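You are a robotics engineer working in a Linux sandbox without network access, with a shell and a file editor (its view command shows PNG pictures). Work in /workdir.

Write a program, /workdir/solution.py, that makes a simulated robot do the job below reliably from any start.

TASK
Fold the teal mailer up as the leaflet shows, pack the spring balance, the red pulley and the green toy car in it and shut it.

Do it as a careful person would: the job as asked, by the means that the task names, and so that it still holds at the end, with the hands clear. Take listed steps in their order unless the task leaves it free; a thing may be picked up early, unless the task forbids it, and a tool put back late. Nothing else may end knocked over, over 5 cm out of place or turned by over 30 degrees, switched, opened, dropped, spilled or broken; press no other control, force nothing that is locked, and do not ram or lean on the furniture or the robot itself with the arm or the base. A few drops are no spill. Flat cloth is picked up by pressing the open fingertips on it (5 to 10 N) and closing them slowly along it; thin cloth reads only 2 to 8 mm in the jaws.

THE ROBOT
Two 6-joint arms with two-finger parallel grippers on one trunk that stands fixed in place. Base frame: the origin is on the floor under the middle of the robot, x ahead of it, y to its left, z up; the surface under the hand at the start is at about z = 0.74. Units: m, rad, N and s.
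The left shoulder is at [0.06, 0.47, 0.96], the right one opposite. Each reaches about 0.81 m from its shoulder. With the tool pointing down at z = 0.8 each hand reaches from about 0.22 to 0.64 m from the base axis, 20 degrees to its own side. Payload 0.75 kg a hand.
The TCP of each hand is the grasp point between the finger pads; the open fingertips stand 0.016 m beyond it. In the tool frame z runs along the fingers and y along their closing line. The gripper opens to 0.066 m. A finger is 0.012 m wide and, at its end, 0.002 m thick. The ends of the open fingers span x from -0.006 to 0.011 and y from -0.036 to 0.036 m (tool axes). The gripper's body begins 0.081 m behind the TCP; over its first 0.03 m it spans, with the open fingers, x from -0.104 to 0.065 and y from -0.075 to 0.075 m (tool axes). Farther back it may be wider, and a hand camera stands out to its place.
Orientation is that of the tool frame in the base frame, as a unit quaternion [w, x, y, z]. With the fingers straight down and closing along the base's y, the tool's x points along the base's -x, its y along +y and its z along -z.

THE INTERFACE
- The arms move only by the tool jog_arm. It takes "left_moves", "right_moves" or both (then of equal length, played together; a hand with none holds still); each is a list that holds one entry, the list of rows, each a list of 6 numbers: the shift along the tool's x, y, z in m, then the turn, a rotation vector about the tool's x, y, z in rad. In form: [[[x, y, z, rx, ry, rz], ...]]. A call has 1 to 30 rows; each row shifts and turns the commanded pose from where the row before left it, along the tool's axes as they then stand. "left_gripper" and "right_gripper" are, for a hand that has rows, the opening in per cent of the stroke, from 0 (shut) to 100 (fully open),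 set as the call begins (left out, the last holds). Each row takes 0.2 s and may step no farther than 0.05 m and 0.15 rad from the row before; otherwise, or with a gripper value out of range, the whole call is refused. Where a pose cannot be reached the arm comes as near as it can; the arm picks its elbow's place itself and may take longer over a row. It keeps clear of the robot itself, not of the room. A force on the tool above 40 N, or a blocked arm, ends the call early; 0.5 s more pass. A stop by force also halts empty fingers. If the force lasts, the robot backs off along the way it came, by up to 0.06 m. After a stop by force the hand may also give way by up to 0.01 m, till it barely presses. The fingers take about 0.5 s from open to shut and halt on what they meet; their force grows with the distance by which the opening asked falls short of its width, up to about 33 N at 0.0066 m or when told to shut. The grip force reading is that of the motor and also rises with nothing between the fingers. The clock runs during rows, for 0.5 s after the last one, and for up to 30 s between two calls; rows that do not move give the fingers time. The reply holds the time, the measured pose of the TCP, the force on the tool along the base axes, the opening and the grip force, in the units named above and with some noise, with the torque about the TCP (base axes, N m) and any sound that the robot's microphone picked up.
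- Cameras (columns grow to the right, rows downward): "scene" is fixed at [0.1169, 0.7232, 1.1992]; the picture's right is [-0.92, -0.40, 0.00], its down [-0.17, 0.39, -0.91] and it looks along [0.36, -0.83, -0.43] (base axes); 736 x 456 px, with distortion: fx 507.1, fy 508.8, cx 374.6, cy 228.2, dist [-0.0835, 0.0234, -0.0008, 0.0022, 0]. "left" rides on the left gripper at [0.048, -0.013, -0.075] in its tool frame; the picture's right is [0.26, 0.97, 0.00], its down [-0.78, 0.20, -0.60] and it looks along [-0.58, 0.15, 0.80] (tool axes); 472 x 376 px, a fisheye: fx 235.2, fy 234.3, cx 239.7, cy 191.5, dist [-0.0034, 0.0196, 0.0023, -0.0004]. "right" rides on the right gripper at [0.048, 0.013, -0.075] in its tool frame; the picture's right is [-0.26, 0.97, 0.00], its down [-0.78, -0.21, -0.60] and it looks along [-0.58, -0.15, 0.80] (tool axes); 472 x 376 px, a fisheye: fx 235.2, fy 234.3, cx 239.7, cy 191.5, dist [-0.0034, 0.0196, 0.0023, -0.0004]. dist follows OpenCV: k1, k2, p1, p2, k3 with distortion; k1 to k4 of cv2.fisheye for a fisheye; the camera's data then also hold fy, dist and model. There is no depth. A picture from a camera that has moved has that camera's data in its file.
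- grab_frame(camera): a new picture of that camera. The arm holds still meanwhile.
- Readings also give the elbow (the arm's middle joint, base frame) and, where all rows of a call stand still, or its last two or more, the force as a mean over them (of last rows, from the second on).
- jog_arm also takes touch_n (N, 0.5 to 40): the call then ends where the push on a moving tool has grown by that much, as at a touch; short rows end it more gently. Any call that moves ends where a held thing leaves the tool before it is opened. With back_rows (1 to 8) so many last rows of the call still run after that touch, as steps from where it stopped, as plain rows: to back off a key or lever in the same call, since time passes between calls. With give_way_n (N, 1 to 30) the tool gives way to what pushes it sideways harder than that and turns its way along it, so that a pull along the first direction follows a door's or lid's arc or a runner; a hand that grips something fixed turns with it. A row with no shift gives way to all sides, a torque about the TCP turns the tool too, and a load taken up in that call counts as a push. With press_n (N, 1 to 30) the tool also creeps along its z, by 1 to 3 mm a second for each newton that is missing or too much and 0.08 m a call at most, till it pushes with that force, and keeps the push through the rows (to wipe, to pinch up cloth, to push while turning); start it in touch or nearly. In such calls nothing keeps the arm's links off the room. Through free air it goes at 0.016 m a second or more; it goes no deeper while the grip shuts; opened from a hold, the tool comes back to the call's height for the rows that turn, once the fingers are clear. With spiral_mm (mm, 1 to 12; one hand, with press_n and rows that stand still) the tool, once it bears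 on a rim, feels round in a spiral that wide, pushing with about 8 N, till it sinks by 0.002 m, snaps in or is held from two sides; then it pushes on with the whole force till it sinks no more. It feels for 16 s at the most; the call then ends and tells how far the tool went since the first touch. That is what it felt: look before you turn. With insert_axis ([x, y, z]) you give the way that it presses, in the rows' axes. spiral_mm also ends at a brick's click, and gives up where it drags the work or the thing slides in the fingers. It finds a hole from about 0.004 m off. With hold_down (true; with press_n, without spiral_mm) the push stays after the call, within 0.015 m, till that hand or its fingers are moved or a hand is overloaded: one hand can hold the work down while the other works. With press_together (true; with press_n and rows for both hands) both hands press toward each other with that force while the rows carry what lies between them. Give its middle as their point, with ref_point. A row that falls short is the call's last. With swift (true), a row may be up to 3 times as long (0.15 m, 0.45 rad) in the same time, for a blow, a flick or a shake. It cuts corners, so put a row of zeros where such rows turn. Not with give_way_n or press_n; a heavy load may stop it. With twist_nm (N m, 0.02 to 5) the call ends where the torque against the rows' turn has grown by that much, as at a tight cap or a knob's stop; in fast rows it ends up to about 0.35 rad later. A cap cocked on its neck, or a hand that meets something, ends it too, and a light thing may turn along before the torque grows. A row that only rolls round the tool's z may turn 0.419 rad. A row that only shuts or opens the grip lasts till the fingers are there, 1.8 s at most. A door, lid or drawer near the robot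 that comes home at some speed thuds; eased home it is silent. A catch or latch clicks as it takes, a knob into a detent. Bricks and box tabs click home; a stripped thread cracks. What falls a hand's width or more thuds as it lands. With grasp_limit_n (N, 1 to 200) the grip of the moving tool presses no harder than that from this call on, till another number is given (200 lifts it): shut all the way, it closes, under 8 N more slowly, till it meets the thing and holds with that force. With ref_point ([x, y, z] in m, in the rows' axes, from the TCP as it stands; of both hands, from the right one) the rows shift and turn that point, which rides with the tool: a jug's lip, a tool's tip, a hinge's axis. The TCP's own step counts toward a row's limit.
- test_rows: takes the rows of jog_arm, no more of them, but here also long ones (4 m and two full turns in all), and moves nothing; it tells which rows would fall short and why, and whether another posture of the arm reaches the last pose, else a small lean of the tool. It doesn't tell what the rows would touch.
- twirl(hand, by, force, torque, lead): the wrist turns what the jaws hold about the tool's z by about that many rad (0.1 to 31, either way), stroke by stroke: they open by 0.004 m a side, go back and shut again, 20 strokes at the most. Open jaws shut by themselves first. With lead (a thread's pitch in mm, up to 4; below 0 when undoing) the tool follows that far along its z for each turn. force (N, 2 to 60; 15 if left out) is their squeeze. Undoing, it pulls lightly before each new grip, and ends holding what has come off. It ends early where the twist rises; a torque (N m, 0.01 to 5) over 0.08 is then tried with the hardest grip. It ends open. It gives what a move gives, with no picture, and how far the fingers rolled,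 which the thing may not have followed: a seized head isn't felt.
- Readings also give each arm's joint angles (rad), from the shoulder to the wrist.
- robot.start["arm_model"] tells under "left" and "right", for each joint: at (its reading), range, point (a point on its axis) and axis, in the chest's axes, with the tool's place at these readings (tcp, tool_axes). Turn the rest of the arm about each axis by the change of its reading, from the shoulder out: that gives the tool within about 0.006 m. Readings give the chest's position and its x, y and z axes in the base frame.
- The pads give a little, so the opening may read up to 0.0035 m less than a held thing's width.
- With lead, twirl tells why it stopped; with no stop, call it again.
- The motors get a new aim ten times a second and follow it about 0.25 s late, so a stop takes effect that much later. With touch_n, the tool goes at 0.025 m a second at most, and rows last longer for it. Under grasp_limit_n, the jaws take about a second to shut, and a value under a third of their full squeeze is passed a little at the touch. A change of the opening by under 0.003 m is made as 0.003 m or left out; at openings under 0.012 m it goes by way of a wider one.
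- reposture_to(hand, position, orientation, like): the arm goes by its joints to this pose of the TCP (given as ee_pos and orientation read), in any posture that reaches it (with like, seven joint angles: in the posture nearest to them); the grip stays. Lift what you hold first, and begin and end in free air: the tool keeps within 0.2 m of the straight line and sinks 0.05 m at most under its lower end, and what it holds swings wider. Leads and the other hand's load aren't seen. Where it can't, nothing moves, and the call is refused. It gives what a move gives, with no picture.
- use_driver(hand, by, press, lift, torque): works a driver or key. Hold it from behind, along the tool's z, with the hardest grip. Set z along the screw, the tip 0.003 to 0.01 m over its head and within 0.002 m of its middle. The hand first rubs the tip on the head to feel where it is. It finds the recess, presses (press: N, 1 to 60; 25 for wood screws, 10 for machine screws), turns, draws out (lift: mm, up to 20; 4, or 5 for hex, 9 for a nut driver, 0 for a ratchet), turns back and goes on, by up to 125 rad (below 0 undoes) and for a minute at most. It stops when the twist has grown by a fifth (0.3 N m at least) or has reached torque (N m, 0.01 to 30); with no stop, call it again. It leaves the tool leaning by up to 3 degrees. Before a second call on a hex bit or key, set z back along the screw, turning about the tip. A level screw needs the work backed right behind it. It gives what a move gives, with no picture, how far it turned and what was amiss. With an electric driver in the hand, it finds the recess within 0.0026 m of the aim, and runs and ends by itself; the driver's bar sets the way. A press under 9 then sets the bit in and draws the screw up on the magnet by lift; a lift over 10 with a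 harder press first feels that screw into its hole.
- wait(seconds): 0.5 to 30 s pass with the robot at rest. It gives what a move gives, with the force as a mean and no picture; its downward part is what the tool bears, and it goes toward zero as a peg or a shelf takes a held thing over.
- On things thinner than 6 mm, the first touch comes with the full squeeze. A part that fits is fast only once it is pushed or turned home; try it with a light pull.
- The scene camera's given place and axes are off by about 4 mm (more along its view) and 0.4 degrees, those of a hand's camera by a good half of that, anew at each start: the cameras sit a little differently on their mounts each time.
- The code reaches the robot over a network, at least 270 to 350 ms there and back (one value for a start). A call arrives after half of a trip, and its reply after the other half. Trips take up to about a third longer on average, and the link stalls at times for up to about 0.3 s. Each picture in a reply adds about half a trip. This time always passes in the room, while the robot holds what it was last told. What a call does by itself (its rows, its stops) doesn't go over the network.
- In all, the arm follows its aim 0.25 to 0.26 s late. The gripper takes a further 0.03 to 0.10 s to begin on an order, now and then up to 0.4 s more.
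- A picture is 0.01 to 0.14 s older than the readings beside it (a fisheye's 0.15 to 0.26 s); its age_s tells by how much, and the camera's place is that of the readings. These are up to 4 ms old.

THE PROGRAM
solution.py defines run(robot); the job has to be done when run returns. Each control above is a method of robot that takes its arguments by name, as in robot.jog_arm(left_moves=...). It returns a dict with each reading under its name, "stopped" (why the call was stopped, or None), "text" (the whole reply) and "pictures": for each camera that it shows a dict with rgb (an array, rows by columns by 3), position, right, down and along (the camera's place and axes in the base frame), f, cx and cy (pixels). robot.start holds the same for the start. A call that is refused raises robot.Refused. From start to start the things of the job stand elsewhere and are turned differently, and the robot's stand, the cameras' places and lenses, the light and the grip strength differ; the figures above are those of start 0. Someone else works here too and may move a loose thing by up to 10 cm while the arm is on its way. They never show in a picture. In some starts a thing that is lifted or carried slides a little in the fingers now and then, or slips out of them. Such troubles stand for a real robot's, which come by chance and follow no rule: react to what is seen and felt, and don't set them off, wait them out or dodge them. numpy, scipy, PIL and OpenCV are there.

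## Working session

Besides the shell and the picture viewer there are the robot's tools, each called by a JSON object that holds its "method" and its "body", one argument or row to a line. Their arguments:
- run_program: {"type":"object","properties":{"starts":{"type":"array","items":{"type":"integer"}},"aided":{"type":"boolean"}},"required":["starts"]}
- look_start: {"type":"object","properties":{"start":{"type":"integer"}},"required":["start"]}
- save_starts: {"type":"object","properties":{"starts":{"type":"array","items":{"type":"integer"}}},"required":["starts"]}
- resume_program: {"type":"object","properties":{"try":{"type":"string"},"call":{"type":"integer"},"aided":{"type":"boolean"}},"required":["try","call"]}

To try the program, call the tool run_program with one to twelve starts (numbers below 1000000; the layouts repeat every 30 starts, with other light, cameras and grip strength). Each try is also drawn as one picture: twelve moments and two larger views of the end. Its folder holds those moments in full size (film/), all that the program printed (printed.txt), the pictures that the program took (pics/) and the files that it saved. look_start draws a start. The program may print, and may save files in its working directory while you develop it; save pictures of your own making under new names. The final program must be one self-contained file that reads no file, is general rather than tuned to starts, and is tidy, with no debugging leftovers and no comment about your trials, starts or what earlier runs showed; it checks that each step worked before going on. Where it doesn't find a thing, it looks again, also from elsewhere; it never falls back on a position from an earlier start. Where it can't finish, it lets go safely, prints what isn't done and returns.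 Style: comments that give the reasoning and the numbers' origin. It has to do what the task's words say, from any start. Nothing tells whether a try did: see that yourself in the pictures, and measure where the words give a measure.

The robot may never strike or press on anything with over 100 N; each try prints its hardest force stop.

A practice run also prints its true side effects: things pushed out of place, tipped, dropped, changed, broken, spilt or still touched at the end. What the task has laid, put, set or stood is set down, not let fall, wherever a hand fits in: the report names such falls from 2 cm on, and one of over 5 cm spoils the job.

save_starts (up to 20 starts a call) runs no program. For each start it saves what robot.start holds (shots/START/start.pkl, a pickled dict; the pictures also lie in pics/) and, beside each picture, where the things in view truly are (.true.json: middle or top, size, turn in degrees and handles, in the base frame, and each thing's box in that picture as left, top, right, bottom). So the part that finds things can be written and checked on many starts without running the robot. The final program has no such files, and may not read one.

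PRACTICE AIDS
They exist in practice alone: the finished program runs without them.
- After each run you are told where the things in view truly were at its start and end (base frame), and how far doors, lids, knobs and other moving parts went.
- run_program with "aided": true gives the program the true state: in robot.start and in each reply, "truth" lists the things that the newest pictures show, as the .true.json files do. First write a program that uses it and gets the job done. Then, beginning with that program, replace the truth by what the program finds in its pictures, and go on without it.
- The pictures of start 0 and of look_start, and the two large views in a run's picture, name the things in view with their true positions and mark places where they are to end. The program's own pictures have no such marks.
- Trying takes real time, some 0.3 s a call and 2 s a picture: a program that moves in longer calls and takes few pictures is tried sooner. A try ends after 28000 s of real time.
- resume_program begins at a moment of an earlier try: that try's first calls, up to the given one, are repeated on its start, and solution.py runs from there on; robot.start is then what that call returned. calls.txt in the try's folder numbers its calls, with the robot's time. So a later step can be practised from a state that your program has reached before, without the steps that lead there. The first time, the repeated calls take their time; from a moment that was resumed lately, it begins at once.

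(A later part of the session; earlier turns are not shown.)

```bash
cd /workdir && sed -n 1,430p final/p3.py
```

```text
# ==================================================================================================
# Keeping clear of things
# ==================================================================================================

def prism(near, far):
    """Points on the edges between two rectangles of the tool frame.

    Each is (x from, x to, y from, y to, depth behind the fingertips), in mm.
    """
    a, b = ([vec(r[i], r[j], 16 - r[4]) for i, j in ((0, 2), (1, 2), (1, 3), (0, 3))]
            for r in (near, far))
    edges = [*zip(a, b), *zip(a, a[1:] + a[:1]), *zip(b, b[1:] + b[:1])]
    points = [np.linspace(p, q, int(np.linalg.norm(p - q) / 16) + 2) for p, q in edges]
    return np.unique(np.vstack(points).round(), axis=0) / 1e3


# The gripper's shape, from its description and from pictures of it: a tapering finger; then the
# finger rail, the small camera, the large camera and the wrist; then the longest thing carried.
FINGER = np.vstack([prism((-3, 8, 0, 2, 0), (-24, 27, 5, 25, 60)),
                    prism((-24, 27, 5, 25, 60), (-20, 20, 6, 26, 92))])
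GRIPPER = np.vstack([prism((-22, 22, -76, 76, 92), (-22, 22, -76, 76, 122)),
                     prism((22, 65, -25, 25, 91), (22, 65, -25, 25, 111)),
                     prism((-102, -60, -22, 22, 112), (-114, -40, -22, 22, 160)),
                     prism((-36, 30, -22, 22, 122), (-35, 35, -35, 35, 235))])
CARRIED = prism((-65, 65, -15, 15, -8), (-65, 65, -15, 15, 16))
# The table, the robot's own stand and the strip where the leaflet stands, as boxes.
FURNITURE = [(np.eye(4), vec(-9, -9, -9), vec(9, 9, TABLE)),
             (np.eye(4), vec(-9, -9, 0), vec(.175, 9, .835)),
             (np.eye(4), vec(.61, -.1, 0), vec(9, 9, .98))]
MARGIN = .022       # covers the calibration's error and the arm's lag on a fast move


def shell(side, q, gap, loaded=False):
    """Points on hand and forearm."""
    T, elbow, wrist = links(side, q)
    finger, forearm = FINGER + (0, gap / 2e3, 0), np.linspace(wrist, elbow, 8)
    hand = np.vstack([finger, finger * (1, -1, 1), GRIPPER] + [CARRIED] * loaded)
    return np.vstack([apply(T, hand)] + [forearm + d for d in np.r_[np.eye(3), -np.eye(3)] * .035])


def card_boxes(rig):
    return [(inv(rig.mailer @ F), vec(*PANELS[name].outline.min(0), 0) / 1e3,
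             vec(*PANELS[name].outline.max(0), CARD) / 1e3)
            for name, F in frames(rig.angles).items()]


def distance_to(boxes, points):
    """Each point's distance to the nearest box, given as (into its frame, low, high corner)."""
    return np.min([np.linalg.norm(p - np.clip(p, low, high), axis=-1)
                   for T, low, high in boxes for p in [apply(T, points)]], 0)


def off_card(rig, side, T, gap):
    """How far a hand at T is from the walls and the lid; -1 if the arm cannot bend to get there."""
    q = joints(side, T)
    if q is None or q[2] < .3:
        return -1
    return distance_to(card_boxes(rig)[1:], shell(side, q, gap)).min()


def route(rig, side, T, gap, loaded):
    """A way to T that is straight in the joints, which avoids the wrist's singularity.

    Where it passes too near something, it is bent through poses above and beside its two ends.
    """
    ends = [rig.arms[side].goal, T]
    start, end = (joints(side, E) for E in ends)
    if start is None or end is None:
        raise Setback('out of reach')
    boxes = FURNITURE + card_boxes(rig)
    if rig.board is not None:       # 3 cm above it takes in the goods
        boxes.append((inv(rig.board), -vec(*BOARD_SIZE / 2e3, .03), vec(*BOARD_SIZE / 2e3, .03)))
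    other = rig.arms[OTHER[side]]
    other_arm = cKDTree(shell(other.side, joints(other.side, other.goal), other.gap))

    def clearance(postures):
        points = np.array([shell(side, q, gap, loaded) for q in postures])
        to_arm = other_arm.query(points, distance_upper_bound=.06)[0] - .02
        return np.minimum(to_arm, distance_to(boxes, points)).min(-1)

    def way(via):
        corners = [start] + [q for q in via if q is not None] + [end]
        # The weights are the joints' levers in decimetres, so the hand steps by about a centimetre.
        return [a + (b - a) * t for a, b in zip(corners, corners[1:])
                for t in steps(0, 1, .1 / (max(abs(b - a) * (4, 4, 3, 1.5, 2, 1)) + 1e-7))]

    def rate(via):
        clear = clearance(way(via))
        return (np.maximum(1 - clear / MARGIN, 0) ** 3).sum() + .015 * len(clear), clear.min(), via

    best, enough = rate([None, None]), min(MARGIN, *clearance([start, end])) - .003
    for i in (1, 0, 1):
        if best[1] > enough:
            break
        for u, v, z in itertools.product((0, -.04), (0, .06, .13, .2), (0, .05, .12)):
            q = joints(side, pose(p=rig.mailer[:3, :3] @ (u, LEFTWARD[side] * v, z)) @ ends[i])
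            if q is None or q[2] < .35 or np.min([q - JOINT_LOW, JOINT_HIGH - q]) < .05:
                continue
            via = [q if j == i else old for j, old in enumerate(best[2])]
            best = min(best, rate(via), key=lambda rated: rated[0])
    return [forward(side, q) for q in way(best[2])]


# ==================================================================================================
# A hand at the mailer
# ==================================================================================================

OUTER, INNER = 1, -1        # of two fingers that close along v


def tip_at(R, p, point=MIDDLE):
    """The pose with axes R that puts a point of the tool at p (mm)."""
    return pose(R, vec(*p) / 1e3 - R @ point)


def jaws(v, z, rise, gap=0, finger=0, u=-9, lean=None):
    """A hand that comes from its own side and closes across the side wall, one tip at (u, v, z).

    When steep it leans toward the front, else its large camera would land on the upright lid.
    """
    if lean is None:
        lean = np.interp(rise, (45, 80), (0, 21))
    c, s = cos_sin(rise)
    middle = vec(u, v, z) - finger * gap / 2 * vec(0, s, -c)
    return tip_at(aim(90, rise, (-1, 0, 0)) @ Ry(-lean), middle)


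class Hand:
    """One hand, addressed in the mailer's frame. All is written for the left hand and mirrored for
    the right one, so that v always points to the hand's own side."""

    def __init__(self, rig, side):
        self.rig, self.side, self.arm = rig, side, rig.arms[side]
        self.mirror = vec(1, LEFTWARD[side], 1)

    def own(self, panel):
        return f'{self.side} {panel}'

    def mirrored(self, T):
        return T * np.outer(vec(*self.mirror, 1), vec(*self.mirror, 1))

    def world(self, T):
        return self.rig.mailer @ self.mirrored(T)

    def local(self, T):
        return self.mirrored(inv(self.rig.mailer) @ T)

    def goal(self):
        return self.local(self.arm.goal)

    def work_with(self, point):
        self.arm.point = point * self.mirror

    def place(self):
        return apply(self.local(self.arm.true()), self.arm.point * self.mirror) * 1e3

    def error(self):
        return self.place() - apply(self.goal(), self.arm.point * self.mirror) * 1e3

    def upward_force(self):
        return self.arm.force[2]

    def go(self, poses=None, push=None, gap=None, **options):
        """Moves through one pose or a list (or stays), with a new push (N) and opening (mm)."""
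        rig, arm = self.rig, self.arm
        if poses is None:
            goals = [arm.goal]
        else:
            goals = [self.world(T) for T in (poses if isinstance(poses, list) else [poses])]
        if gap is not None:
            arm.opening = float(np.clip(gap, 0, OPEN))
            options[self.side + '_gripper'] = arm.opening / OPEN * 100
        if push is not None:
            options['push'] = {self.side: rig.mailer[:3, :3] @ (push * self.mirror)}
        if rig.move({self.side: goals}, **options):
            return
        # The robot stops when something leaves the jaws, also card that only slid through them.
        # That takes the weight off the holding hand, too.
        if rig.hold and rig.hold.side != self.side:
            Hand(rig, rig.hold.side).bear(rig.hold.force)
        if rig.load:
            raise Setback('it slipped out')
        nearest = np.argmin([apart(T, arm.goal)[0] for T in goals])
        rig.move({self.side: goals[nearest:]}, **options)

    def shift(self, u=0, v=0, z=0, **options):
        self.go(moved(self.goal(), u, v, z), **options)

    def travel(self, T, gap=None):
        """Goes a long way through free air."""
        self.arm.push = np.zeros(3)
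        width = self.arm.gap if gap is None else gap
        way = route(self.rig, self.side, self.world(T), width, bool(self.rig.load))
        self.go([self.local(W) for W in way], gap=gap, step=.045, turn=.14, free=True)
        if not self.arm.command_known:
            self.rig.anchor(self.side, self.arm.command)

    def arrive(self, poses, **options):
        """Goes the last bit through free air and gets there exactly."""
        self.go(poses, free=True, **options)
        self.rig.settle(self.side)

    def dwell(self, seconds):
        """Card creeps while it is held bent; after 30 s it takes no more set."""
        self.rig.call('wait', seconds=seconds)
        self.go()

    def touch(self, T, above):
        """Feels down for a surface expected at pose T; returns how far above T it was met (mm).

        The steps are worth about 4 N each at this posture, which stands out from the friction.
        """
        J = jacobian(self.side, self.arm.q, self.arm.point)[:, 2]
        step = np.clip(4e3 * (J * J / STIFFNESS).sum(), 1, 3)
        self.go(moved(T, z=above + step), step=.004)
        limit = max(self.upward_force() + 4, 6.5)
        for height in np.arange(above, -4 - 3 * step, -step):
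            self.go(moved(T, z=height))
            if self.upward_force() > limit:
                height += self.error()[2]
                self.arm.goal = self.arm.true()
                return height
        raise Setback('nothing under the fingertips')

    def bear(self, force):
        """Presses down. Joint friction can swallow part of the push, which is then made up."""
        self.arm.push = np.zeros(3)
        self.go(push=(0, 0, -force), rows=3, still=1)
        missing = force + 2 - self.upward_force()
        if missing > 4:
            self.go(push=(0, 0, -force - min(missing, force / 2)), rows=2, still=1)

    def pinch(self, T, clear):
        """Takes a free flap between the pads, coming along the fingers from `clear` mm away."""
        self.work_with(MIDDLE)
        self.travel(backed(T, clear), 50)
        self.arrive(T)
        self.go(gap=0, still=3)
        if self.arm.gap < 1:        # the 3 mm card reads about 2 mm
            raise Setback('the flap is not between the fingers')

    def unpinch(self, clear):
        self.go(gap=30, still=2)
        self.go(backed(self.goal(), clear))


# ==================================================================================================
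# Holding the mailer down
# ==================================================================================================
# Card slides on the table at about 0.3 of the load, and a crease takes 2 to 4 N to bend. So a hand
# that presses needs 10 to 15 N. Each way of holding returns its force.

@dataclass
class Hold:
    side: str
    how: object
    force: float


def press_on(hand, R, p, point, force, high):
    T = tip_at(R, p, point)
    hand.work_with(point)
    hand.travel(moved(T, 0, high * .3, high), 0)
    hand.arrive(moved(T, z=10))
    hand.touch(T, 2.5)
    hand.bear(force)
    return force


def hold_flap(hand):
    """On the flat side flap, out of the way of the front and back wall."""
    return press_on(hand, aim(90, 60), (0, 160, CARD), vec(.009, 0, TIP), 15, 70)


def hold_floor(hand):
    """Inside on the floor. Far to the left the right arm does not reach the middle, and may stay
    nearer to its own side as long as the ears there are not folded in."""
    v = 15
    if hand.side == 'right' and hand.rig.angles['right back ear'] < 20:
        v = np.interp(hand.rig.mailer[1, 3], (.09, .2), (15, 58))
    return press_on(hand, aim(100, 58, (0, 0, 1)), (-16, v, CARD), vec(-.004, 0, TIP), 15, 90)


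def hold_ridge(hand):
    """On top of a rolled side wall. At 50 degrees the finger rail is 12 mm clear of the tuck."""
    return press_on(hand, aim(90, 50, (-1, 0, 0)), (-5, 84, 64), MIDDLE, 10, 40)


WALL_GRIP = jaws(84.8, 46, 90, u=-20, lean=34)


def hold_wall(hand):
    """Grips a rolled side wall, which also keeps the box from turning."""
    hand.work_with(MIDDLE)
    hand.travel(moved(WALL_GRIP, -20, 0, 55), 36)
    hand.arrive(WALL_GRIP)
    hand.go(gap=0, still=3)
    if hand.arm.gap < 4:        # the double wall is 10 mm thick
        raise Setback('the wall is not between the fingers')
    hand.go(push=(0, 0, -5), rows=2, still=1)
    return 5


def release(rig):
    """Takes the holding hand off the mailer."""
    if not rig.hold:
        return
    hand, how, rig.hold = Hand(rig, rig.hold.side), rig.hold.how, None
    hand.go(push=(0, 0, 0), rows=2)
    if how is hold_wall:
        hand.go(gap=36, still=2)
        hand.shift(-20, 0, 60)
        return
    hand.shift(z=7, rows=2)
    if how is hold_ridge:       # shut fingertips can wedge on the ridge and would lift the box
        hand.go(gap=12, still=2)
    hand.go(backed(hand.goal(), -80 / hand.goal()[2, 2]))


# ==================================================================================================
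# Moving the mailer on the table
# ==================================================================================================

SLIDING = 5     # N on a fingertip: its pad holds at about 1 of the load, the card slides at 0.3


def haul(rig, sides):
    """The arms give 3 mm a newton sideways, so push is added till the fingertips have arrived."""
    arms = [rig.arms[side] for side in sides]
    for _ in range(4):
        lag = {a.side: (apply(a.goal, a.point) - apply(a.true(), a.point)) * (1e3, 1e3, 0)
               for a in arms}
        if max(map(np.linalg.norm, lag.values())) < 3:
            break
        rig.move({a.side: [a.goal] for a in arms}, rows=2, still=1,
                 push={a.side: a.push + np.clip(.3 * lag[a.side], -2, 2) for a in arms})


def drag(hand, target):
    """Slides the mailer with the hand that presses on its floor. One fingertip cannot turn it."""
    rig = hand.rig
    way = target[:3, 3] - rig.mailer[:3, 3]
    pull = rig.mailer[:3, :3].T @ unit(way) * hand.mirror * SLIDING / 3
    hand.go(push=(0, 0, -SLIDING), rows=2)
    hand.go(hand.local(pose(p=way) @ hand.arm.goal), push=pull - (0, 0, SLIDING),
            step=.008, still=1)
    haul(rig, [hand.side])
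    rig.mailer = pose(p=way) @ rig.mailer
    release(rig)


def straighten(hand, target):
    """Slides and turns the box with the hand that grips its wall."""
    rig = hand.rig
    hand.go(push=(0, 0, 0), rows=2)
    grip = inv(rig.mailer) @ hand.arm.goal
    hand.go([hand.local(between(rig.mailer, target, t) @ grip) for t in steps(0, 1, .2)],
            step=.008, turn=.05, still=2)
    rig.mailer = target
    release(rig)


# Where fingertips may press the blank, as (u, v): the farther apart, the better they turn it.
PRESS_SPOTS = ((0, 180), (0, 125), (35, 60), (85, 108), (165, 60))


def turn_blank(rig, target, spots):
    """Slides and turns the blank under the shut fingertips of both hands."""
    hands, point, start = [Hand(rig, side) for side in SIDES], vec(.009, 0, TIP), rig.mailer
    axes, spot = {}, {}
    for hand in hands:
        hand.work_with(point)
        axes[hand.side] = hand.mirrored(pose(aim(90, 65)))[:3, :3]
        # Nearer than x = 0.275 the finger rail would meet the robot's stand.
        options = [vec(u, v, CARD) * hand.mirror / 1e3 for u, v in spots]
        spot[hand.side] = next((p for p in options if min(apply(start, p)[0], apply(target, p)[0])
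                                > .275), options[-1])

    def poses(places, z=0):
        return {side: [tip_at(axes[side], apply(M, spot[side]) * 1e3 + (0, 0, z), point)
                       for M in places] for side in SIDES}

    for hand in hands:
        hand.travel(hand.local(poses([start], 70)[hand.side][0]), 0)
    rig.move(poses([start], 10), free=True)
    rig.settle(*SIDES)
    for hand in hands:
        hand.touch(hand.local(poses([start])[hand.side][0]), 2.5)
        axes[hand.side] = hand.arm.goal[:3, :3]
        spot[hand.side] = apply(inv(start) @ hand.arm.goal, point)
        hand.bear(SLIDING)
    down, pull = vec(0, 0, -SLIDING), {}
    for side in SIDES:
        way = apply(target, spot[side]) - apply(start, spot[side])
        pull[side] = way / (np.linalg.norm(way) + .004) * SLIDING / 3 + down
    rig.move(poses([between(start, target, t) for t in steps(0, 1, .2)]), pull, step=.008, still=2)
    haul(rig, SIDES)
    rig.mailer = target
    rig.move(poses([target]), dict.fromkeys(SIDES, down))
    rig.move(poses([target], 8), dict.fromkeys(SIDES, (0, 0, 0)), rows=3)
    rig.move(poses([target], 60), free=True)


# ==================================================================================================
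# Front wall, back wall and ears
# ==================================================================================================

def lift_edge(hand, u, hinge, length, top, force, held_at, seconds=0):
    """Bends up a flap that lies flat, so that a finger fits under it. False if the edge slid off.

    The flap reaches from its crease at v = hinge outward by `length`. One pad pushes on its cut
    edge toward the holding hand and carries it up by friction, which holds to about `top` degrees.
    """
    hand.work_with(MIDDLE + (0, OPEN / 2e3, 0))
    inward, table = unit((held_at[0] - u, held_at[1] - hinge - length, 0)) * force, 0

    def tip(radius, angle=0, up=0):
        c, s = cos_sin(angle)
        return jaws(hinge + radius * c, table + up + radius * s, 75, OPEN, OUTER, u, 0)

    hand.travel(tip(length + 5, 0, 60), OPEN)
    for out in (5, 10):
        hand.arrive(tip(length + out, 0, 10))
        felt = hand.touch(tip(length + out), 4)
        if felt < CARD + .4:        # else the tip stands on the card
            break
    hand.arm.table, table = felt - .5, felt + .3
    for _ in range(3):      # the tip must slide on the table; where it sticks, it goes a bit higher
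        hand.go(tip(length - 1), push=inward - (0, 0, 1), rows=3, still=1)
        if hand.place()[1] < hinge + length + 2.5 or hand.upward_force() < 10:
```

```bash
cd /workdir && sed -n 431,830p final/p3.py
```

```text
            break
        table += .7
    hinge += np.clip(hand.place()[1] - hinge - length, -6, 3)       # the edge is where it is felt
    hand.go(tip(length, 0, 6), push=inward, rows=4)
    hand.go([tip(length, a) for a in steps(np.degrees(6 / length), top, np.degrees(3 / length))],
            push=inward * .7 - (0, 0, 1.5))
    kept = hand.error()[1] > -6     # with nothing to push against, the hand swings in
    if seconds:
        hand.dwell(seconds)
    hand.go(tip(length + 2, top), push=(0, 0, 0), rows=2)
    hand.go(tip(length + 20, top * .6))
    return kept


def ear_pinch(end, wall, rise, up=36, out=10):
    """Pads on the ear of the back (end = 1) or front wall, `up` along it and `out` from its root.

    Near the table the hand cannot lie in the wall's plane, so the ear is bent into the hand's.
    """
    name, ear = WALL[end], f'left {WALL[end]} ear'
    z = aim(90, rise)[:, 2]
    _, along_wall, off_wall = frames({name: wall})[name][:3, :3].T @ z
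    F = frames({name: wall, ear: np.degrees(np.arctan2(-off_wall, -along_wall))})[ear]
    R = np.array([np.cross(F[:3, 2], z), F[:3, 2], z]).T
    if (R[:, 0] @ F[:3, 0] > 0) != (end > 0):       # this roll suits the wall's whole swing
        R = R * (-1, -1, 1)
    return tip_at(R, on_card(F, end * (54 + up), 85 + out))


def raise_wall(hand, end):
    """Takes the wall by its lifted ear and holds it at 143 degrees, from where it returns to 84.

    Farther than that the ear's corner would meet the side flap.
    """
    def swing(start, stop):
        return [ear_pinch(end, a, np.interp(a, (0, 50), (42, 35))) for a in steps(start, stop, 4)]

    hand.work_with(MIDDLE)
    angle, table = hand.rig.angles[WALL[end]], hand.arm.table
    if angle < 12:      # still flat: the lower finger slides in under the ear
        angle, under = 0, moved(ear_pinch(end, 0, 42, 33, 28), z=1 + table)
        hand.travel(moved(under, 0, 30, 35), 45)
        hand.arrive(moved(under, v=30))
        hand.go(under, step=.006)
        hand.go(gap=10, still=2)
        hand.go(moved(ear_pinch(end, 0, 42), z=table), step=.006)
    else:
        hand.travel(backed(swing(angle, angle)[0], 70), 45)
        hand.arrive(swing(angle, angle)[0], step=.012)
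    hand.go(gap=0, still=2)
    if hand.arm.gap < 1:
        raise Setback('the ear is not between the fingers')
    for start, stop, force in ((0, 40, 2.5), (40, 90, 2.5), (90, 143, 2)):
        if stop > angle:
            hand.go(swing(max(start, angle), stop), push=(-force * end, 0, 0))
    hand.dwell(30)
    hand.go(swing(143, 90), push=(0, 0, 0))
    hand.go(gap=53, still=2)        # wide, and then out on the level, so that no finger hooks it
    hand.shift(v=60)


def fold_ear(hand, end):
    """Sweeps an ear in with shut fingertips and holds it at 150 degrees; it returns to about 87."""
    name, ear = WALL[end], f'left {WALL[end]} ear'
    # At the back the finger rail stands upright, to pass the lid's wing, and comes within 2 cm of
    # the table. Where the board has forced the mailer far to the left, the rail passes over its
    # corner, so the hand keeps 8 mm higher.
    cramped = np.interp(hand.rig.bench[1, 3], (.16, BENCH_Y_MOST), (0, 1))
    cramped *= hand.side == 'right' and end > 0

    def sweep(angle, wall=84):
        # The tip sinks toward the floor as it goes in, to stay under the wall, which leans inward.
        up = np.interp(angle, (20, 70, 130), (33, 25, 13))
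        up += cramped * np.interp(angle, (90, 130), (8, 0))
        tip = on_card(frames({name: wall, ear: angle})[ear], end * (54 + up), 121, -5.5)
        extra = np.interp(angle, (-20, 45), (6, 0))
        if end > 0:
            azimuth = np.interp(angle, (0, 90, 170), (75, 90, 105))
            return tip_at(aim(azimuth, 37 + max(extra, 2 * cramped)) @ Rz(-90), tip)
        return tip_at(aim(np.interp(angle, (90, 170), (80, 70)), 40 + extra) @ Rz(-135), tip)

    hand.work_with(MIDDLE)
    behind = moved(sweep(-20, hand.rig.angles[name]), 11 if end > 0 else -17)
    hand.travel(moved(behind, 0, 40, 30), 0)
    hand.arrive(behind)
    for start, stop in ((-10, 90), (90, 140), (140, 150)):
        hand.go([sweep(a) for a in steps(start, stop, 9)])
    hand.dwell(20)
    hand.go([sweep(a) for a in steps(150, 75, 10)])
    hand.shift(0, 60, 50)


def square_walls(hand):
    """Folding the ears leaves front and back wall leaning out, and so the ears too high for the
    side walls to roll over. Both are pushed just past upright, the back one by the lid's wing."""
    def front(u, z=48):
        return jaws(62, z, 72, u=u, lean=14)

    def back(u, v=104, z=128):
        return jaws(v, z, 38, u=u, lean=0)

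    hand.work_with(MIDDLE)
    hand.travel(front(-98, 85), 0)
    hand.arrive(front(-98))
    hand.go(front(-59), step=.008, still=2)
    hand.go(front(-90), step=.008)
    hand.go(front(-90, 90))
    behind = 84 + 128 * np.tan(np.radians(90 - hand.rig.angles['back']))
    hand.travel(back(behind, 155, 150))
    hand.arrive(back(behind))
    hand.go(back(51), step=.008, still=2)
    hand.go(back(98), step=.008)
    hand.go(back(98, 160, 150))


# ==================================================================================================
# Side walls
# ==================================================================================================

def on_outer(outer, up, off=0):
    """(v, z) of a point `up` mm along the outer wall and `off` mm outside its middle."""
    return vec(88.2, CARD / 2) + up * cos_sin(outer) + off * cos_sin(outer - 90)


def on_inner(outer, top, inner, along):
    """(v, z) of a point on the inner wall's outside, `along` mm from its crease."""
    total = outer + top + inner
    return (on_outer(outer, 59.1) + 6.8 * cos_sin(outer + top) + along * cos_sin(total)
            + CARD / 2 * cos_sin(total - 90))


def raise_side(hand):
    """Scoops up the side flap with one finger and bends it over the ears.

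    The crease with the greatest load takes all the bending: the bottom one till the outer wall
    meets the ears, then the top one. Let go, the flap stands as an open L.
    """
    def finger(p, rise):
        return jaws(*p, rise, 56, OUTER)

    hand.work_with(MIDDLE)
    low = 4.5 + hand.arm.table
    hand.travel(finger((222, 40), 58), 56)
    hand.arrive(finger((217, low), 58))
    hand.go()
    hand.go([finger((202, low), 54), finger((172, low + 4), 50)], step=.008)
    if hand.error()[1] > 14:
        raise Setback('the finger met the edge of the flap')
    for outer, rise in ((25, 48), (50, 48), (70, 50), (90, 52)):
        hand.go(finger(on_inner(outer, 3, 15, 15), rise), step=.008)
    for top, rise in ((20, 52), (40, 54), (60, 56), (80, 58), (95, 60)):
        hand.go(finger(on_inner(91, top, 15, 15), rise), step=.005)
    hand.dwell(5)
    hand.go([finger(on_inner(outer, top, 15, 15), 56)
             for outer, top in ((88, 60), (65, 45), (40, 40))], step=.008)
    hand.shift(v=25)


def roll_over(hand):
    """The inner finger carries the open L over the ears, and the closing jaws turn it down."""
    def finger(outer, bend, rise, gap, out=0):
        top = min(bend - 10, 92)        # the top crease takes the first right angle
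        return jaws(*on_inner(outer, top, bend - top, 41) + (out, 0), rise, gap, INNER)

    hand.travel(finger(45, 57, 62, 56, 55), 56)
    hand.go(finger(45, 57, 62, 56, 12), free=True)
    for stage in ((50, 60, 65), (70, 72, 70), (83, 85, 72), (85, 105, 74)):
        hand.go(finger(*stage, 56), step=.006)
    for stage in ((87, 120, 77, 52), (89, 135, 82, 42), (90, 150, 87, 33)):
        hand.go(finger(*stage), gap=stage[-1], push=(0, 0, -3), rows=3)
    hand.go(jaws(79, hand.place()[2], 90), gap=22, push=(0, 0, 0), rows=3)


def curl_over(hand):
    """For a flap that has been rolled and has sprung out again, and so is curled too tightly for
    roll_over: the outer finger stands the wall up, then the inner one turns the curl down."""
    def finger(outer, off=2):
        return jaws(*on_outer(outer, 42, off), min(outer - 4, 50), OPEN, OUTER)

    start = min(hand.rig.angles[hand.own('outer')], 70)
    hand.travel(moved(finger(start - 4, 8), v=40), OPEN)
    hand.go(finger(start - 4, 8), free=True)
    for outer in steps(start, 90, 18):
        hand.go(finger(outer), push=(0, -2.5, 0), step=.006)
    for top, inner, rise in ((47, 64, 50), (58, 70, 58), (70, 76, 68), (82, 82, 80)):
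        tip = on_inner(90, top, inner, 17)
        gap = (90 - tip[0]) / cos_sin(rise)[1]      # keeps the outer finger on the wall's outside
        hand.go(jaws(*tip, rise, gap, INNER), gap=gap, push=(0, -2.5, -2), rows=3, still=1)
    hand.go(jaws(81, 45, 90), gap=20, push=(0, 0, 0), rows=2)


def roll_side(hand):
    """Rolls the raised flap into a double wall and draws its tabs down into the floor's slots."""
    rig, clicks = hand.rig, hand.rig.clicks
    hand.work_with(MIDDLE)
    curled = rig.angles[hand.own('top')] + rig.angles[hand.own('inner')] >= 85
    (curl_over if curled else roll_over)(hand)
    # The grip sets the wall's thickness, and with that whether the tabs stand over their slots.
    for grip in (13, 17, 10, 20):
        hand.go(jaws(83.5, 29, 90))
        # The tabs scrape across the floor, so the hand lifts a little while it squeezes.
        hand.go(jaws(84.5, 31, 90), gap=0, push=(0, 0, 2), rows=3, still=2)
        if hand.arm.gap > 11:
            hand.go(push=(0, 0, 7), rows=2, still=2)
        if hand.arm.gap > 11:       # the finished wall is 10 mm thick
            raise Setback('the wall does not close')
        hand.go(push=(0, 0, 0), still=3, grasp_limit_n=grip)
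        hand.arm.goal = hand.arm.true()
        for force in range(12, 37, 4):      # in steps, so that the pads do not shoot down the wall
            hand.go(push=(0, 0, -force), rows=2, still=1)
            if rig.clicks > clicks or hand.error()[2] < -7 or hand.upward_force() > 30:
                break
        hand.arm.goal = hand.arm.true()
        hand.go(push=(0, 0, 0), rows=2)
        hand.go(gap=20, still=2, grasp_limit_n=200)
        if rig.clicks > clicks:
            break
    hand.go(jaws(84.5, 30, 90), gap=36, still=1)
    hand.shift(z=80)


def press_ridge(hand, forces):
    """Presses a rolled wall home from above."""
    def ridge(z):
        return tip_at(aim(180, 76, (0, 1, 0)), (-8, 82.5, z))

    hand.work_with(MIDDLE)
    hand.travel(ridge(100), 0)
    hand.arrive(ridge(72))
    hand.go(ridge(63), step=.004)
    for force in forces:
        hand.go(push=(0, 0, -force), rows=2, still=1)
    hand.go(push=(0, 0, 0), rows=2)
    hand.shift(z=50)


# ==================================================================================================
# Tuck, wings and lid
# ==================================================================================================
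# The lid has no catch. It stays shut because the tuck springs against the front wall, so the tuck
# must never be bent much past 115 degrees, and so rests at 54. It is bent on to enter the box only
# while the lid goes down, starting from nearly upright.

POISED = {'lid': 13, 'tuck': 54}
LID_SPRING = 35     # degrees by which the lid returns from wherever it has been bent to


def on_lid(lid, along, behind=0):
    return on_card(frames({'back': 90, 'lid': lid})['lid'], 113 + along, 0, -behind)


def fold_tuck(hand, lid_to=None):
    """Takes the tuck by its end and sets its crease; before that, if asked, the lid's as well."""
    lid, tuck = hand.rig.angles['lid'], hand.rig.angles['tuck']
    # The hand comes aslant from beyond the tuck's free edge, unless that hangs down into the box.
    skew = cos_sin(np.interp(lid + tuck, (110, 165), (25, -20)))

    def grip(lid, tuck):
        F = frames({'back': 90, 'lid': lid, 'tuck': tuck})['tuck']
        R = tool_axes(-F[:3, :3] @ (skew[1], skew[0], 0), F[:3, 0])
        return tip_at(R, on_card(F, 241.7, 60))

    hand.pinch(grip(lid, tuck), 60)
    if lid_to is not None and abs(lid - lid_to) > 5:
        past = lid_to + LID_SPRING * np.sign(lid_to - lid)
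        hand.go([grip(a, tuck) for a in (*steps(lid, past, 6), *steps(past, lid_to, 7))])
        lid = lid_to
    past = 110 if tuck < 68 else 20
    hand.go([grip(lid, a) for a in steps(tuck, past, 6)])
    hand.go([grip(lid, a) for a in steps(past, 57.5, 7)])
    hand.unpinch(60)


def fold_wing(hand):
    """Carries the wing to 80 degrees, as far as the hand gets round. It returns to about 44."""
    def grip(wing):
        F = frames({'back': 88, 'left wing': wing})['left wing']
        c, s = cos_sin(58)
        return tip_at(tool_axes(-F[:3, :3] @ (s, c, 0), -F[:3, 0]), on_card(F, 178, 115.7))

    start = hand.rig.angles[hand.own('wing')]
    hand.pinch(grip(start), 50)
    hand.go([grip(a) for a in steps(start, 80, 6)])
    hand.dwell(10)
    hand.go([grip(a) for a in steps(80, 45, 7)])
    hand.unpinch(45)


def crease_wing(hand):
    """Straddles the lid's edge and squeezes the wing almost flat on the lid. It returns to about
    92 degrees, which passes inside the side wall."""
    def astride(u, v):
        return tip_at(aim(90, 20), (u, v, 118))

    def front_finger_on(wing):      # 35 mm out on the wing, with the jaws 50 mm open
        c, s = cos_sin(wing)
        return astride(52.5 - 35 * s + 2 * c + 25, 76.7 + 35 * c + 2 * s)

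    start = hand.rig.angles[hand.own('wing')] - 12
    hand.work_with(MIDDLE)
    hand.travel(moved(front_finger_on(start), v=50), 50)
    hand.arrive(moved(front_finger_on(start), v=8))
    for wing in steps(start + 5, 140, 19):
        hand.go([front_finger_on(wing - 9), front_finger_on(wing)],
                push=-1.5 * vec(*cos_sin(wing), 0), step=.006)
    hand.go(astride(52, 48), gap=30, push=(0, 0, 0), rows=3)
    hand.go(astride(52, 48), gap=18, rows=3, still=2)
    if abs(hand.error()[:2]).max() < 10:        # else the wing is not in the jaws
        hand.dwell(30)
    hand.go(astride(45, 55), gap=46, rows=3, still=1)
    hand.go(astride(45, 135))


def lean_lid(hand):
    """Bends the lid back to rest at -30 degrees, which makes room for the hand that packs."""
    def fingers(lid, off=0):
        return tip_at(aim(163, np.interp(lid, (-60, 0), (55, 40))),
                      on_lid(lid, 82, -5 - off) - (0, 5, 0))

    hand.work_with(MIDDLE)
    hand.travel(backed(fingers(0, 25), 50), 0)
    hand.go(fingers(0, 25), free=True)
    for start, stop in ((10, -25), (-25, -50), (-50, -68)):
        hand.go([fingers(a) for a in steps(start, stop, 5)], push=(1, 0, -.5))
    hand.go([fingers(a) for a in steps(-68, -25, 8)], push=(0, 0, 0))
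    hand.go(backed(hand.goal(), 70))


def swing_lid(hand):
    """Pushes the leaning lid forward from behind, near the holding hand so that the box stays."""
    def fingers(lid, off=0):
        # While the lid leans back, only its upper edge can be reached from above.
        tip = on_lid(lid, 88, 4) if lid > 0 else on_lid(lid, 106) + (9, 0, -17)
        return tip_at(aim(90, 65, (0, 1, 0)), tip + (off, -20, 0))

    first = hand.rig.angles['lid'] - 7
    hand.work_with(MIDDLE)
    hand.travel(moved(fingers(first, 20), 0, 30, 65), 0)
    hand.go(fingers(first, 20), free=True)
    for start, stop in ((first, 0), (0, 30), (30, 50)):
        hand.go([fingers(a) for a in steps(start, stop, 5)], push=(-1, 0, -1))
    hand.go([fingers(a) for a in steps(50, 0, 8)], push=(0, 0, 0))
    hand.shift(15, 20, 60)


def lid_jaws(rear, tilt, gap, v=0, lean=5):
    """Jaws that close along u, the rear fingertip at `rear`, the wrist `tilt` toward the front."""
    return tip_at(Ry(-tilt) @ aim(90, 90 - lean, (0, 1, 0)),
                  rear + (0, v, 0) - gap / 2 * Ry(-tilt)[:, 0])


def lid_press(lid, tilt):
    """The rear fingertip on the lid; the front one hangs free beyond the front wall."""
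    return lid_jaws(on_lid(lid, 72), tilt, 56)


def tuck_in(hand):
    """Takes lid and tuck in a fork from above, bends the tuck under and leads it into the box.

    With the lid upright the fork's push goes into the table and does not shift the box.
    """
    def fork(lid, tuck, slack=0):
        """Pose and opening with the front fingertip on the tuck and the rear one behind the lid."""
        tilt = np.interp(lid, (-20, 10, 70), (-10, 5, 28))
        front = on_card(frames({'back': 90, 'lid': lid, 'tuck': tuck})['tuck'], 247.7, 0, 0)
        across, normal = Ry(-tilt)[:, 0], on_lid(lid, 0, 1) - on_lid(lid, 0)
        gap = (on_lid(lid, 0) - front) @ normal / (across @ normal) + slack
        return lid_jaws(front + across * gap, tilt, gap, -5, 12), gap

    start = hand.rig.angles['lid']
    T, gap = fork(start, hand.rig.angles['tuck'], 12)
    hand.work_with(MIDDLE)
    hand.travel(backed(T, 50), gap)
    hand.arrive(backed(T, 6))
    for tuck, slack in ((75, 9), (95, 7), (107, 4), (117, 0)):
        T, gap = fork(start, tuck, slack)
        hand.go(T, gap=gap, push=(0, 0, -2), rows=3)
        if hand.error()[2] > 7:     # a tuck that bends holds the hand up by 3 mm at most
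            raise Setback('the fingers have missed the tuck')
    for lid in (*steps(start, 52, 12), 58, 64, 70):
        T, gap = fork(lid, 117)
        hand.go(T, gap=gap, push=(-.5, 0, -2), rows=3)
    hand.go(lid_press(72, 10), gap=56, push=(0, 0, -1), rows=3)


def press_lid(hand):
    """Presses the lid home and holds it there, so that its crease takes what set it can."""
    for lid, tilt in ((78, 0), (84, -8), (90, -12)):
        hand.go(lid_press(lid, tilt), rows=2)
    for force in (3, 6, 10):
        hand.go(push=(0, 0, -force), rows=2, still=1)
    hand.rig.call('wait', seconds=30)
    hand.go(push=(0, 0, 0), rows=2)
    hand.shift(z=12, step=.003)
    hand.shift(z=60, step=.01)
```

```bash
cd /workdir && sed -n 1,340p final/p4.py
```

```text
# ==================================================================================================
# Looking, and getting over setbacks
# ==================================================================================================

LOOKOUT = tip_at(aim(90, 68), (15, 140, 230))       # from here a hand camera sees the whole mailer


def to_lookout(hand, u=0, v=0, z=0):
    """Brings the hand, open, to its lookout, or as near to that as the arm gets unstretched."""
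    for out in range(v, v + 200, 10):
        T = moved(LOOKOUT, u, out, z)
        q = joints(hand.side, hand.world(T))
        if q is not None and q[2] > .45:
            break
    distance, opening = apart(hand.goal(), T)[0], hand.arm.opening
    if distance > .012:     # near the card, shut fingers stay shut on the way
        hand.travel(T, OPEN if distance < .03 or opening > OPEN / 2 else opening)
    if hand.arm.opening < OPEN:
        hand.go(gap=OPEN, still=1)


def look_at(hand, target, nearest):
    """Takes a picture of a point from above, from as near and as steeply as the card allows."""
    for rise, distance in itertools.product((80, 68, 55), np.arange(nearest, .36, .04)):
        # The camera looks inward past the fingers; its clear view lies 15 degrees off the tool's z.
        R = aim(200, rise) @ Ry(15)
        T = pose(R, target - aim(200, rise)[:, 2] * distance - R @ (.048, 0, -.075))
        if off_card(hand.rig, hand.side, T, OPEN) > .03:
            hand.travel(hand.local(T), OPEN)
            break
    return hand.rig.look(hand.side)


def observe(rig, *outcomes, aside=0):
    """Measures the mailer's pose and creases anew. `outcomes` are the angles it may now have.

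    The free hands look from `aside` mm beyond their lookouts.
    """
    outcomes = outcomes or ({},)
    hands = [Hand(rig, side) for side in SIDES if not rig.busy(side)]

    def fits(views, M):
        return [fit_mailer(views, M, rig.angles, outcome, rig.known) for outcome in outcomes]

    def best(views, candidates):
        fit = max(candidates, key=lambda candidate: merit(views, *candidate))
        return fit, (support(views, *fit) > .5).mean()

    # A true fit finds over 80 per cent of its edges. With less, the mailer may have been moved.
    for elsewhere in ((0, aside, 0), (-20, aside + 40, 40)):
        for hand in hands:
            to_lookout(hand, *elsewhere)
        pictures = [rig.look(camera) for camera in [hand.side for hand in hands] + ['scene']]
        views = [View(picture, rig.camera_pose(picture)) for picture in pictures]
        fit, seen = best(views, fits(views, rig.mailer))
        if seen < .78:
            M = search_widely(views, rig.mailer, {**rig.angles, **outcomes[0]})
            fit, seen = best(views, [fit] + fits(views, M))
        if seen >= .78:
            break
    if seen < .5:
        raise Stuck('the mailer cannot be made out')
    rig.mailer, rig.angles = fit


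def take_hold(hand, how):
    """Holds the mailer down. Holding can shift it a little, so it is measured afterwards."""
    rig = hand.rig
    if rig.hold and (rig.hold.side, rig.hold.how) == (hand.side, how):
        return
    if rig.hold:
        release(rig)
        observe(rig)
    before = rig.mailer
    rig.hold = Hold(hand.side, how, how(hand))
    observe(rig)
    if apart(before, rig.mailer)[0] > .015:
        raise Setback('the mailer has shifted')


def recover(rig):
    """After a setback: frees what is pinched, draws back along the fingers and lets the box go."""
    for side in SIDES:
        hand, arm = Hand(rig, side), rig.arms[side]
        arm.push, arm.goal = np.zeros(3), arm.true()
        if (rig.hold and rig.hold.side == side) or hand.place()[2] > 200:
            continue
        pinching = arm.opening < OPEN / 2 and arm.gap > 1 and not rig.load
        try:
            hand.shift(z=2, gap=arm.gap + 25 if pinching else None, still=2, grasp_limit_n=200)
            hand.go(moved(backed(hand.goal(), 45), z=10), step=.012)
        except Setback as setback:
            print(f'The {side} hand could not draw back all the way: {setback}')
    release(rig)


def recentre(rig, strictly=False):
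    """Brings the mailer back to where both arms can work on it, if it has wandered off."""
    for _ in range(3):
        distance, angle = apart(rig.mailer, rig.bench)
        flat = max(rig.angles['left outer'], rig.angles['right outer']) < 8
        straight = np.degrees(angle) < (5 if strictly else 8) or not (flat or rig.locked)
        if distance < (.012 if strictly else .025) and straight:
            return
        if rig.locked:
            hand = max((Hand(rig, side) for side in rig.locked),
                       key=lambda h: joints(h.side, h.world(WALL_GRIP)) is not None)
            take_hold(hand, hold_wall)
            straighten(hand, rig.bench)
        elif flat:
            release(rig)
            turn_blank(rig, rig.bench, PRESS_SPOTS[:1])
        else:
            take_hold(Hand(rig, 'left'), hold_floor)
            drag(Hand(rig, 'left'), rig.bench)
        observe(rig)


def work(what, done, action, holder, *outcomes, enough=None, tries=3, last=False):
    """Repeats action(attempt) till done(angles), with the holder (hand, way to hold) in place.

    Once it has been tried, enough(angles) will do, if given. `last` says that this hold is not
    needed afterwards, so both hands can look at the result.
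    """
    rig, upset = holder[0].rig, False
    for attempt in range(tries):
        if done(rig.angles):
            return
        if attempt:
            print(f'Once more: {what}')
        try:
            recentre(rig, upset)
            take_hold(*holder)
            action(attempt)
            if last:
                release(rig)
        except Setback as setback:
            print(f'Setback ({what}): {setback}')
            upset = True
            recover(rig)
        observe(rig, *outcomes)
        done = enough or done
    if not done(rig.angles):
        raise Stuck(f'could not {what}')


# ==================================================================================================
# Getting ready
# ==================================================================================================

# Both arms reach all round a mailer at x = 0.345, clear of the robot's stand and of the leaflet.
# It lies as far to the left of y = 0.07 as the board requires and the right arm's reach allows.
BENCH_X, BENCH_Y_LEAST, BENCH_Y_MOST = .345, .07, .21
# Room that the right hand sweeps: from u, to u, out to v. The first number is how far in from the
# board's rim an obstacle must lie to count: at 0 the board itself, at 25 only the goods on it.
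ROOM_FLAT = ((0, -65, 20, 253), (0, -65, 100, 233), (0, -120, 220, 150),
             (25, -65, 30, 275), (25, -95, 150, 262))
ROOM_RAISED = ((0, -70, 70, 122), (25, -70, 70, 145))
ROOM_BOX = ((0, -62, 62, 98),)
# Poses for the calibration: x and y from the blank's middle, z, lean of the fingers and roll. The
# far ones are safe with an uncalibrated arm; the near ones span the postures of the work.
FAR = ((.02, .06, .98, (0, .3), 0), (.04, .02, .9, (-.2, .45), -.6), (.02, 0, .86, (-.1, .7), .3))
NEAR = ((.05, 0, .93, (-.3, .45), 0), (.07, .04, .85, (-.3, .15), -1.2),
        (.04, -.02, .84, (-.1, .8), -.2), (.08, 0, .86, (-.3, .7), 1.), (.11, 0, .86, (-.5, .5), 0))


def choose_bench(rig, room):
    corners = vec((1, 1), (1, -1), (-1, -1), (-1, 1))
    y = BENCH_Y_LEAST
    for inset, u_from, u_to, v in room:
        outline = np.c_[corners * (BOARD_SIZE / 2 - inset) / 1e3, np.zeros(4)]
        rim = apply(rig.board, np.linspace(outline, np.roll(outline, 1, 0), 60).reshape(-1, 3))
        u = (rim[:, 0] - BENCH_X) * 1e3
        y = np.max(rim[(u > u_from) & (u < u_to), 1] + v / 1e3, initial=y)
    # Far to the left, a slight turn brings the back ear nearer to the right shoulder.
    yaw = np.interp(y, (.16, BENCH_Y_MOST), (0, -3))
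    rig.bench = pose(Rz(yaw), (BENCH_X, min(y, BENCH_Y_MOST), TABLE))


def parked(rig, side):
    s = LEFTWARD[side]
    return pose(tool_axes((0, -.3 * s, -1), (-1, 0, 0)),
                (.35, np.clip(rig.mailer[1, 3] + .27 * s, -.3, .42), .97))


def sweep_to(rig, side, T):
    rig.move({side: [T]}, step=.045, turn=.14, free=True)


def survey(rig, side, stations, middle):
    """Sights the blank from each station, drawn toward the shoulder where the arm is too short."""
    s = LEFTWARD[side]
    for x, y, z, lean, roll in stations:
        T = pose(tool_axes((lean[0], -s * lean[1], -1), (-np.cos(roll), -s * np.sin(roll), 0)),
                 (middle[0] + x, middle[1] + y * s, z))
        for _ in range(40):
            q = joints(side, T)
            if q is not None and q[2] > .55 and q[1] < 1.1:
                break
            T[:2, 3] += unit((shoulder(side) - T[:3, 3])[:2]) * .01
        sweep_to(rig, side, T)
        add_sighting(rig, rig.look(side))
    sweep_to(rig, side, parked(rig, side))


def see_board(hand):
    """Looks over the right part of the table till the whole board is in view."""
    rig, least = hand.rig, np.inf
    for spot in ((.44, -.26), (.44, -.08), (.5, -.42), (.3, -.35)):
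        target = vec(*spot, TABLE + BOARD_TOP)
        for _ in range(3):
            picture = look_at(hand, target, .32)
            found = find_board(picture, rig.camera_pose(picture))
            if found is None:
                break
            target = found[0][:3, 3]
            if found[1] < least:
                rig.board, least = found
            if least < 12:
                return
    if rig.board is None:
        raise Stuck('the board with the goods is not to be seen')


def look_round(rig, left, right):
    """Finds blank and board, and calibrates the arms."""
    if not rig.places:
        for camera in ('left', 'scene', 'right'):
            add_sighting(rig, Picture(rig, rig.robot.start, camera))
    for side, arm in rig.arms.items():
        rig.anchor(side, forward(side, joints(side, parked(rig, side)) - arm.offsets))
        arm.goal = arm.true()
    for side, y in (('left', .1), ('right', -.15), ('left', .35)):
        if not rig.places:
            survey(rig, side, FAR[:1], (.36, y))
    if not rig.places:
        raise Stuck('the mailer is not to be seen')
    for side in SIDES:
        survey(rig, side, FAR, rig.mailer[:2, 3])
    see_board(right)
    choose_bench(rig, ROOM_FLAT)
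    sweep_to(rig, 'right', parked(rig, 'right'))
    for side in SIDES:
        survey(rig, side, NEAR, rig.bench[:2, 3])
        if sum(s.picture.camera == side for s in rig.sightings) < 4:
            raise Setback(f'the {side} hand has seen too little of the blank')


def lay_out(rig, left, right):
    """Brings the blank to the bench. It is sighted anew before each push and after it."""
    for _ in range(5):
        for hand in (left, right):
            to_lookout(hand)
        rig.places.append(rig.mailer)
        seen = [add_sighting(rig, rig.look(camera)) for camera in (*SIDES, 'scene')]
        if not any(seen):
            survey(rig, 'left', FAR, rig.mailer[:2, 3])
            continue
        distance, angle = apart(rig.mailer, rig.bench)
        if distance < .008 and np.degrees(angle) < 3.5:
            return
        turn_blank(rig, rig.bench, PRESS_SPOTS)
    raise Setback('the blank does not come to its place')


# ==================================================================================================
# Folding
# ==================================================================================================

def fold_walls(rig, left, right):
    holder = (right, hold_flap)
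    for end, wall in WALL.items():
        ear = f'left {wall} ear'

        def lift_and_raise(attempt):
            if attempt and rig.angles[wall] < 12:       # the finger did not get under the ear
                rig.angles[ear] = 0.
            work(f'lift the {ear}', lambda a: a[wall] >= 12 or a[ear] > 8,
                 lambda i: lift_edge(left, 78 * end, 85, 49, 36, 8 + i, (0, -150)),
                 holder, {ear: 16}, tries=5)
            take_hold(*holder)
            raise_wall(left, end)

        work(f'raise the {wall} wall', lambda a: a[wall] > 72, lift_and_raise,
             holder, {wall: 84, ear: -6}, tries=4, last=end < 0)


def fold_ears(rig, left, right):
    for hand, end in ((left, -1), (left, 1), (right, 1), (right, -1)):
        ear, other = hand.own(WALL[end] + ' ear'), right if hand is left else left
        work(f'fold the {ear} in', lambda a: a[ear] > 76, lambda i: fold_ear(hand, end),
             (other, hold_floor), {ear: 87, WALL[end]: 77}, last=hand is left and end > 0)


def fold_side(rig, hand, other):
    if hand.side in rig.locked:
        return
    outer, top, inner = strips = [hand.own(strip) for strip in STRIPS]
    holder, kept_edge = (other, hold_floor), True

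    def square():       # one push takes the walls from 76 to 82 degrees, and more add little
        work('square the walls', lambda a: min(a['front'], a['back']) > 80.5,
             lambda i: square_walls(hand), holder, {'front': 83, 'back': 83},
             enough=lambda a: min(a['front'], a['back']) > 77)

    def lift(attempt):
        nonlocal kept_edge
        kept_edge = lift_edge(hand, -20, 151, 61, 38, 8 + attempt, (0, 0), seconds=3)

    def lifted(angles):     # a small lift hardly shows from above, so it must also have been felt
        return kept_edge and on_card(frames(angles)[inner], 0, 212 * hand.mirror[1], 0)[2] > 8

    def lift_and_raise(attempt):
        if attempt and rig.angles[outer] < 8:
            rig.angles.update(dict.fromkeys(strips, 0.))
        for name in strips:
            rig.known.pop(name, None)
        work(f'lift the {hand.side} flap', lifted, lift, holder, {inner: 13}, tries=5)
        take_hold(*holder)
        raise_side(hand)

    def roll(attempt):
        square()
        take_hold(*holder)
        if rig.angles[outer] < 82:
            roll_side(hand)
        press_ridge(hand, (10, 16, 22) if rig.clicks > clicks or not attempt else (16, 22, 27))

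    square()
    work(f'raise the {hand.side} wall', lambda a: a[outer] > 28 and a[top] + a[inner] > 38,
         lift_and_raise, holder, {outer: 42, top: 44, inner: 13}, tries=4)
    choose_bench(rig, ROOM_RAISED)      # with the right flap up, less room is needed
    clicks = rig.clicks
    square_parts = dict.fromkeys(strips + [hand.own('front ear'), hand.own('back ear')], 90.)
    work(f'roll the {hand.side} wall', lambda a: a[outer] > 82 and rig.clicks > clicks, roll,
         holder, {**square_parts, 'front': 88, 'back': 88}, {outer: 52, top: 48, inner: 60},
         tries=4, last=True)
    rig.locked.append(hand.side)
    rig.known.update(square_parts)
    if len(rig.locked) == 2:
```

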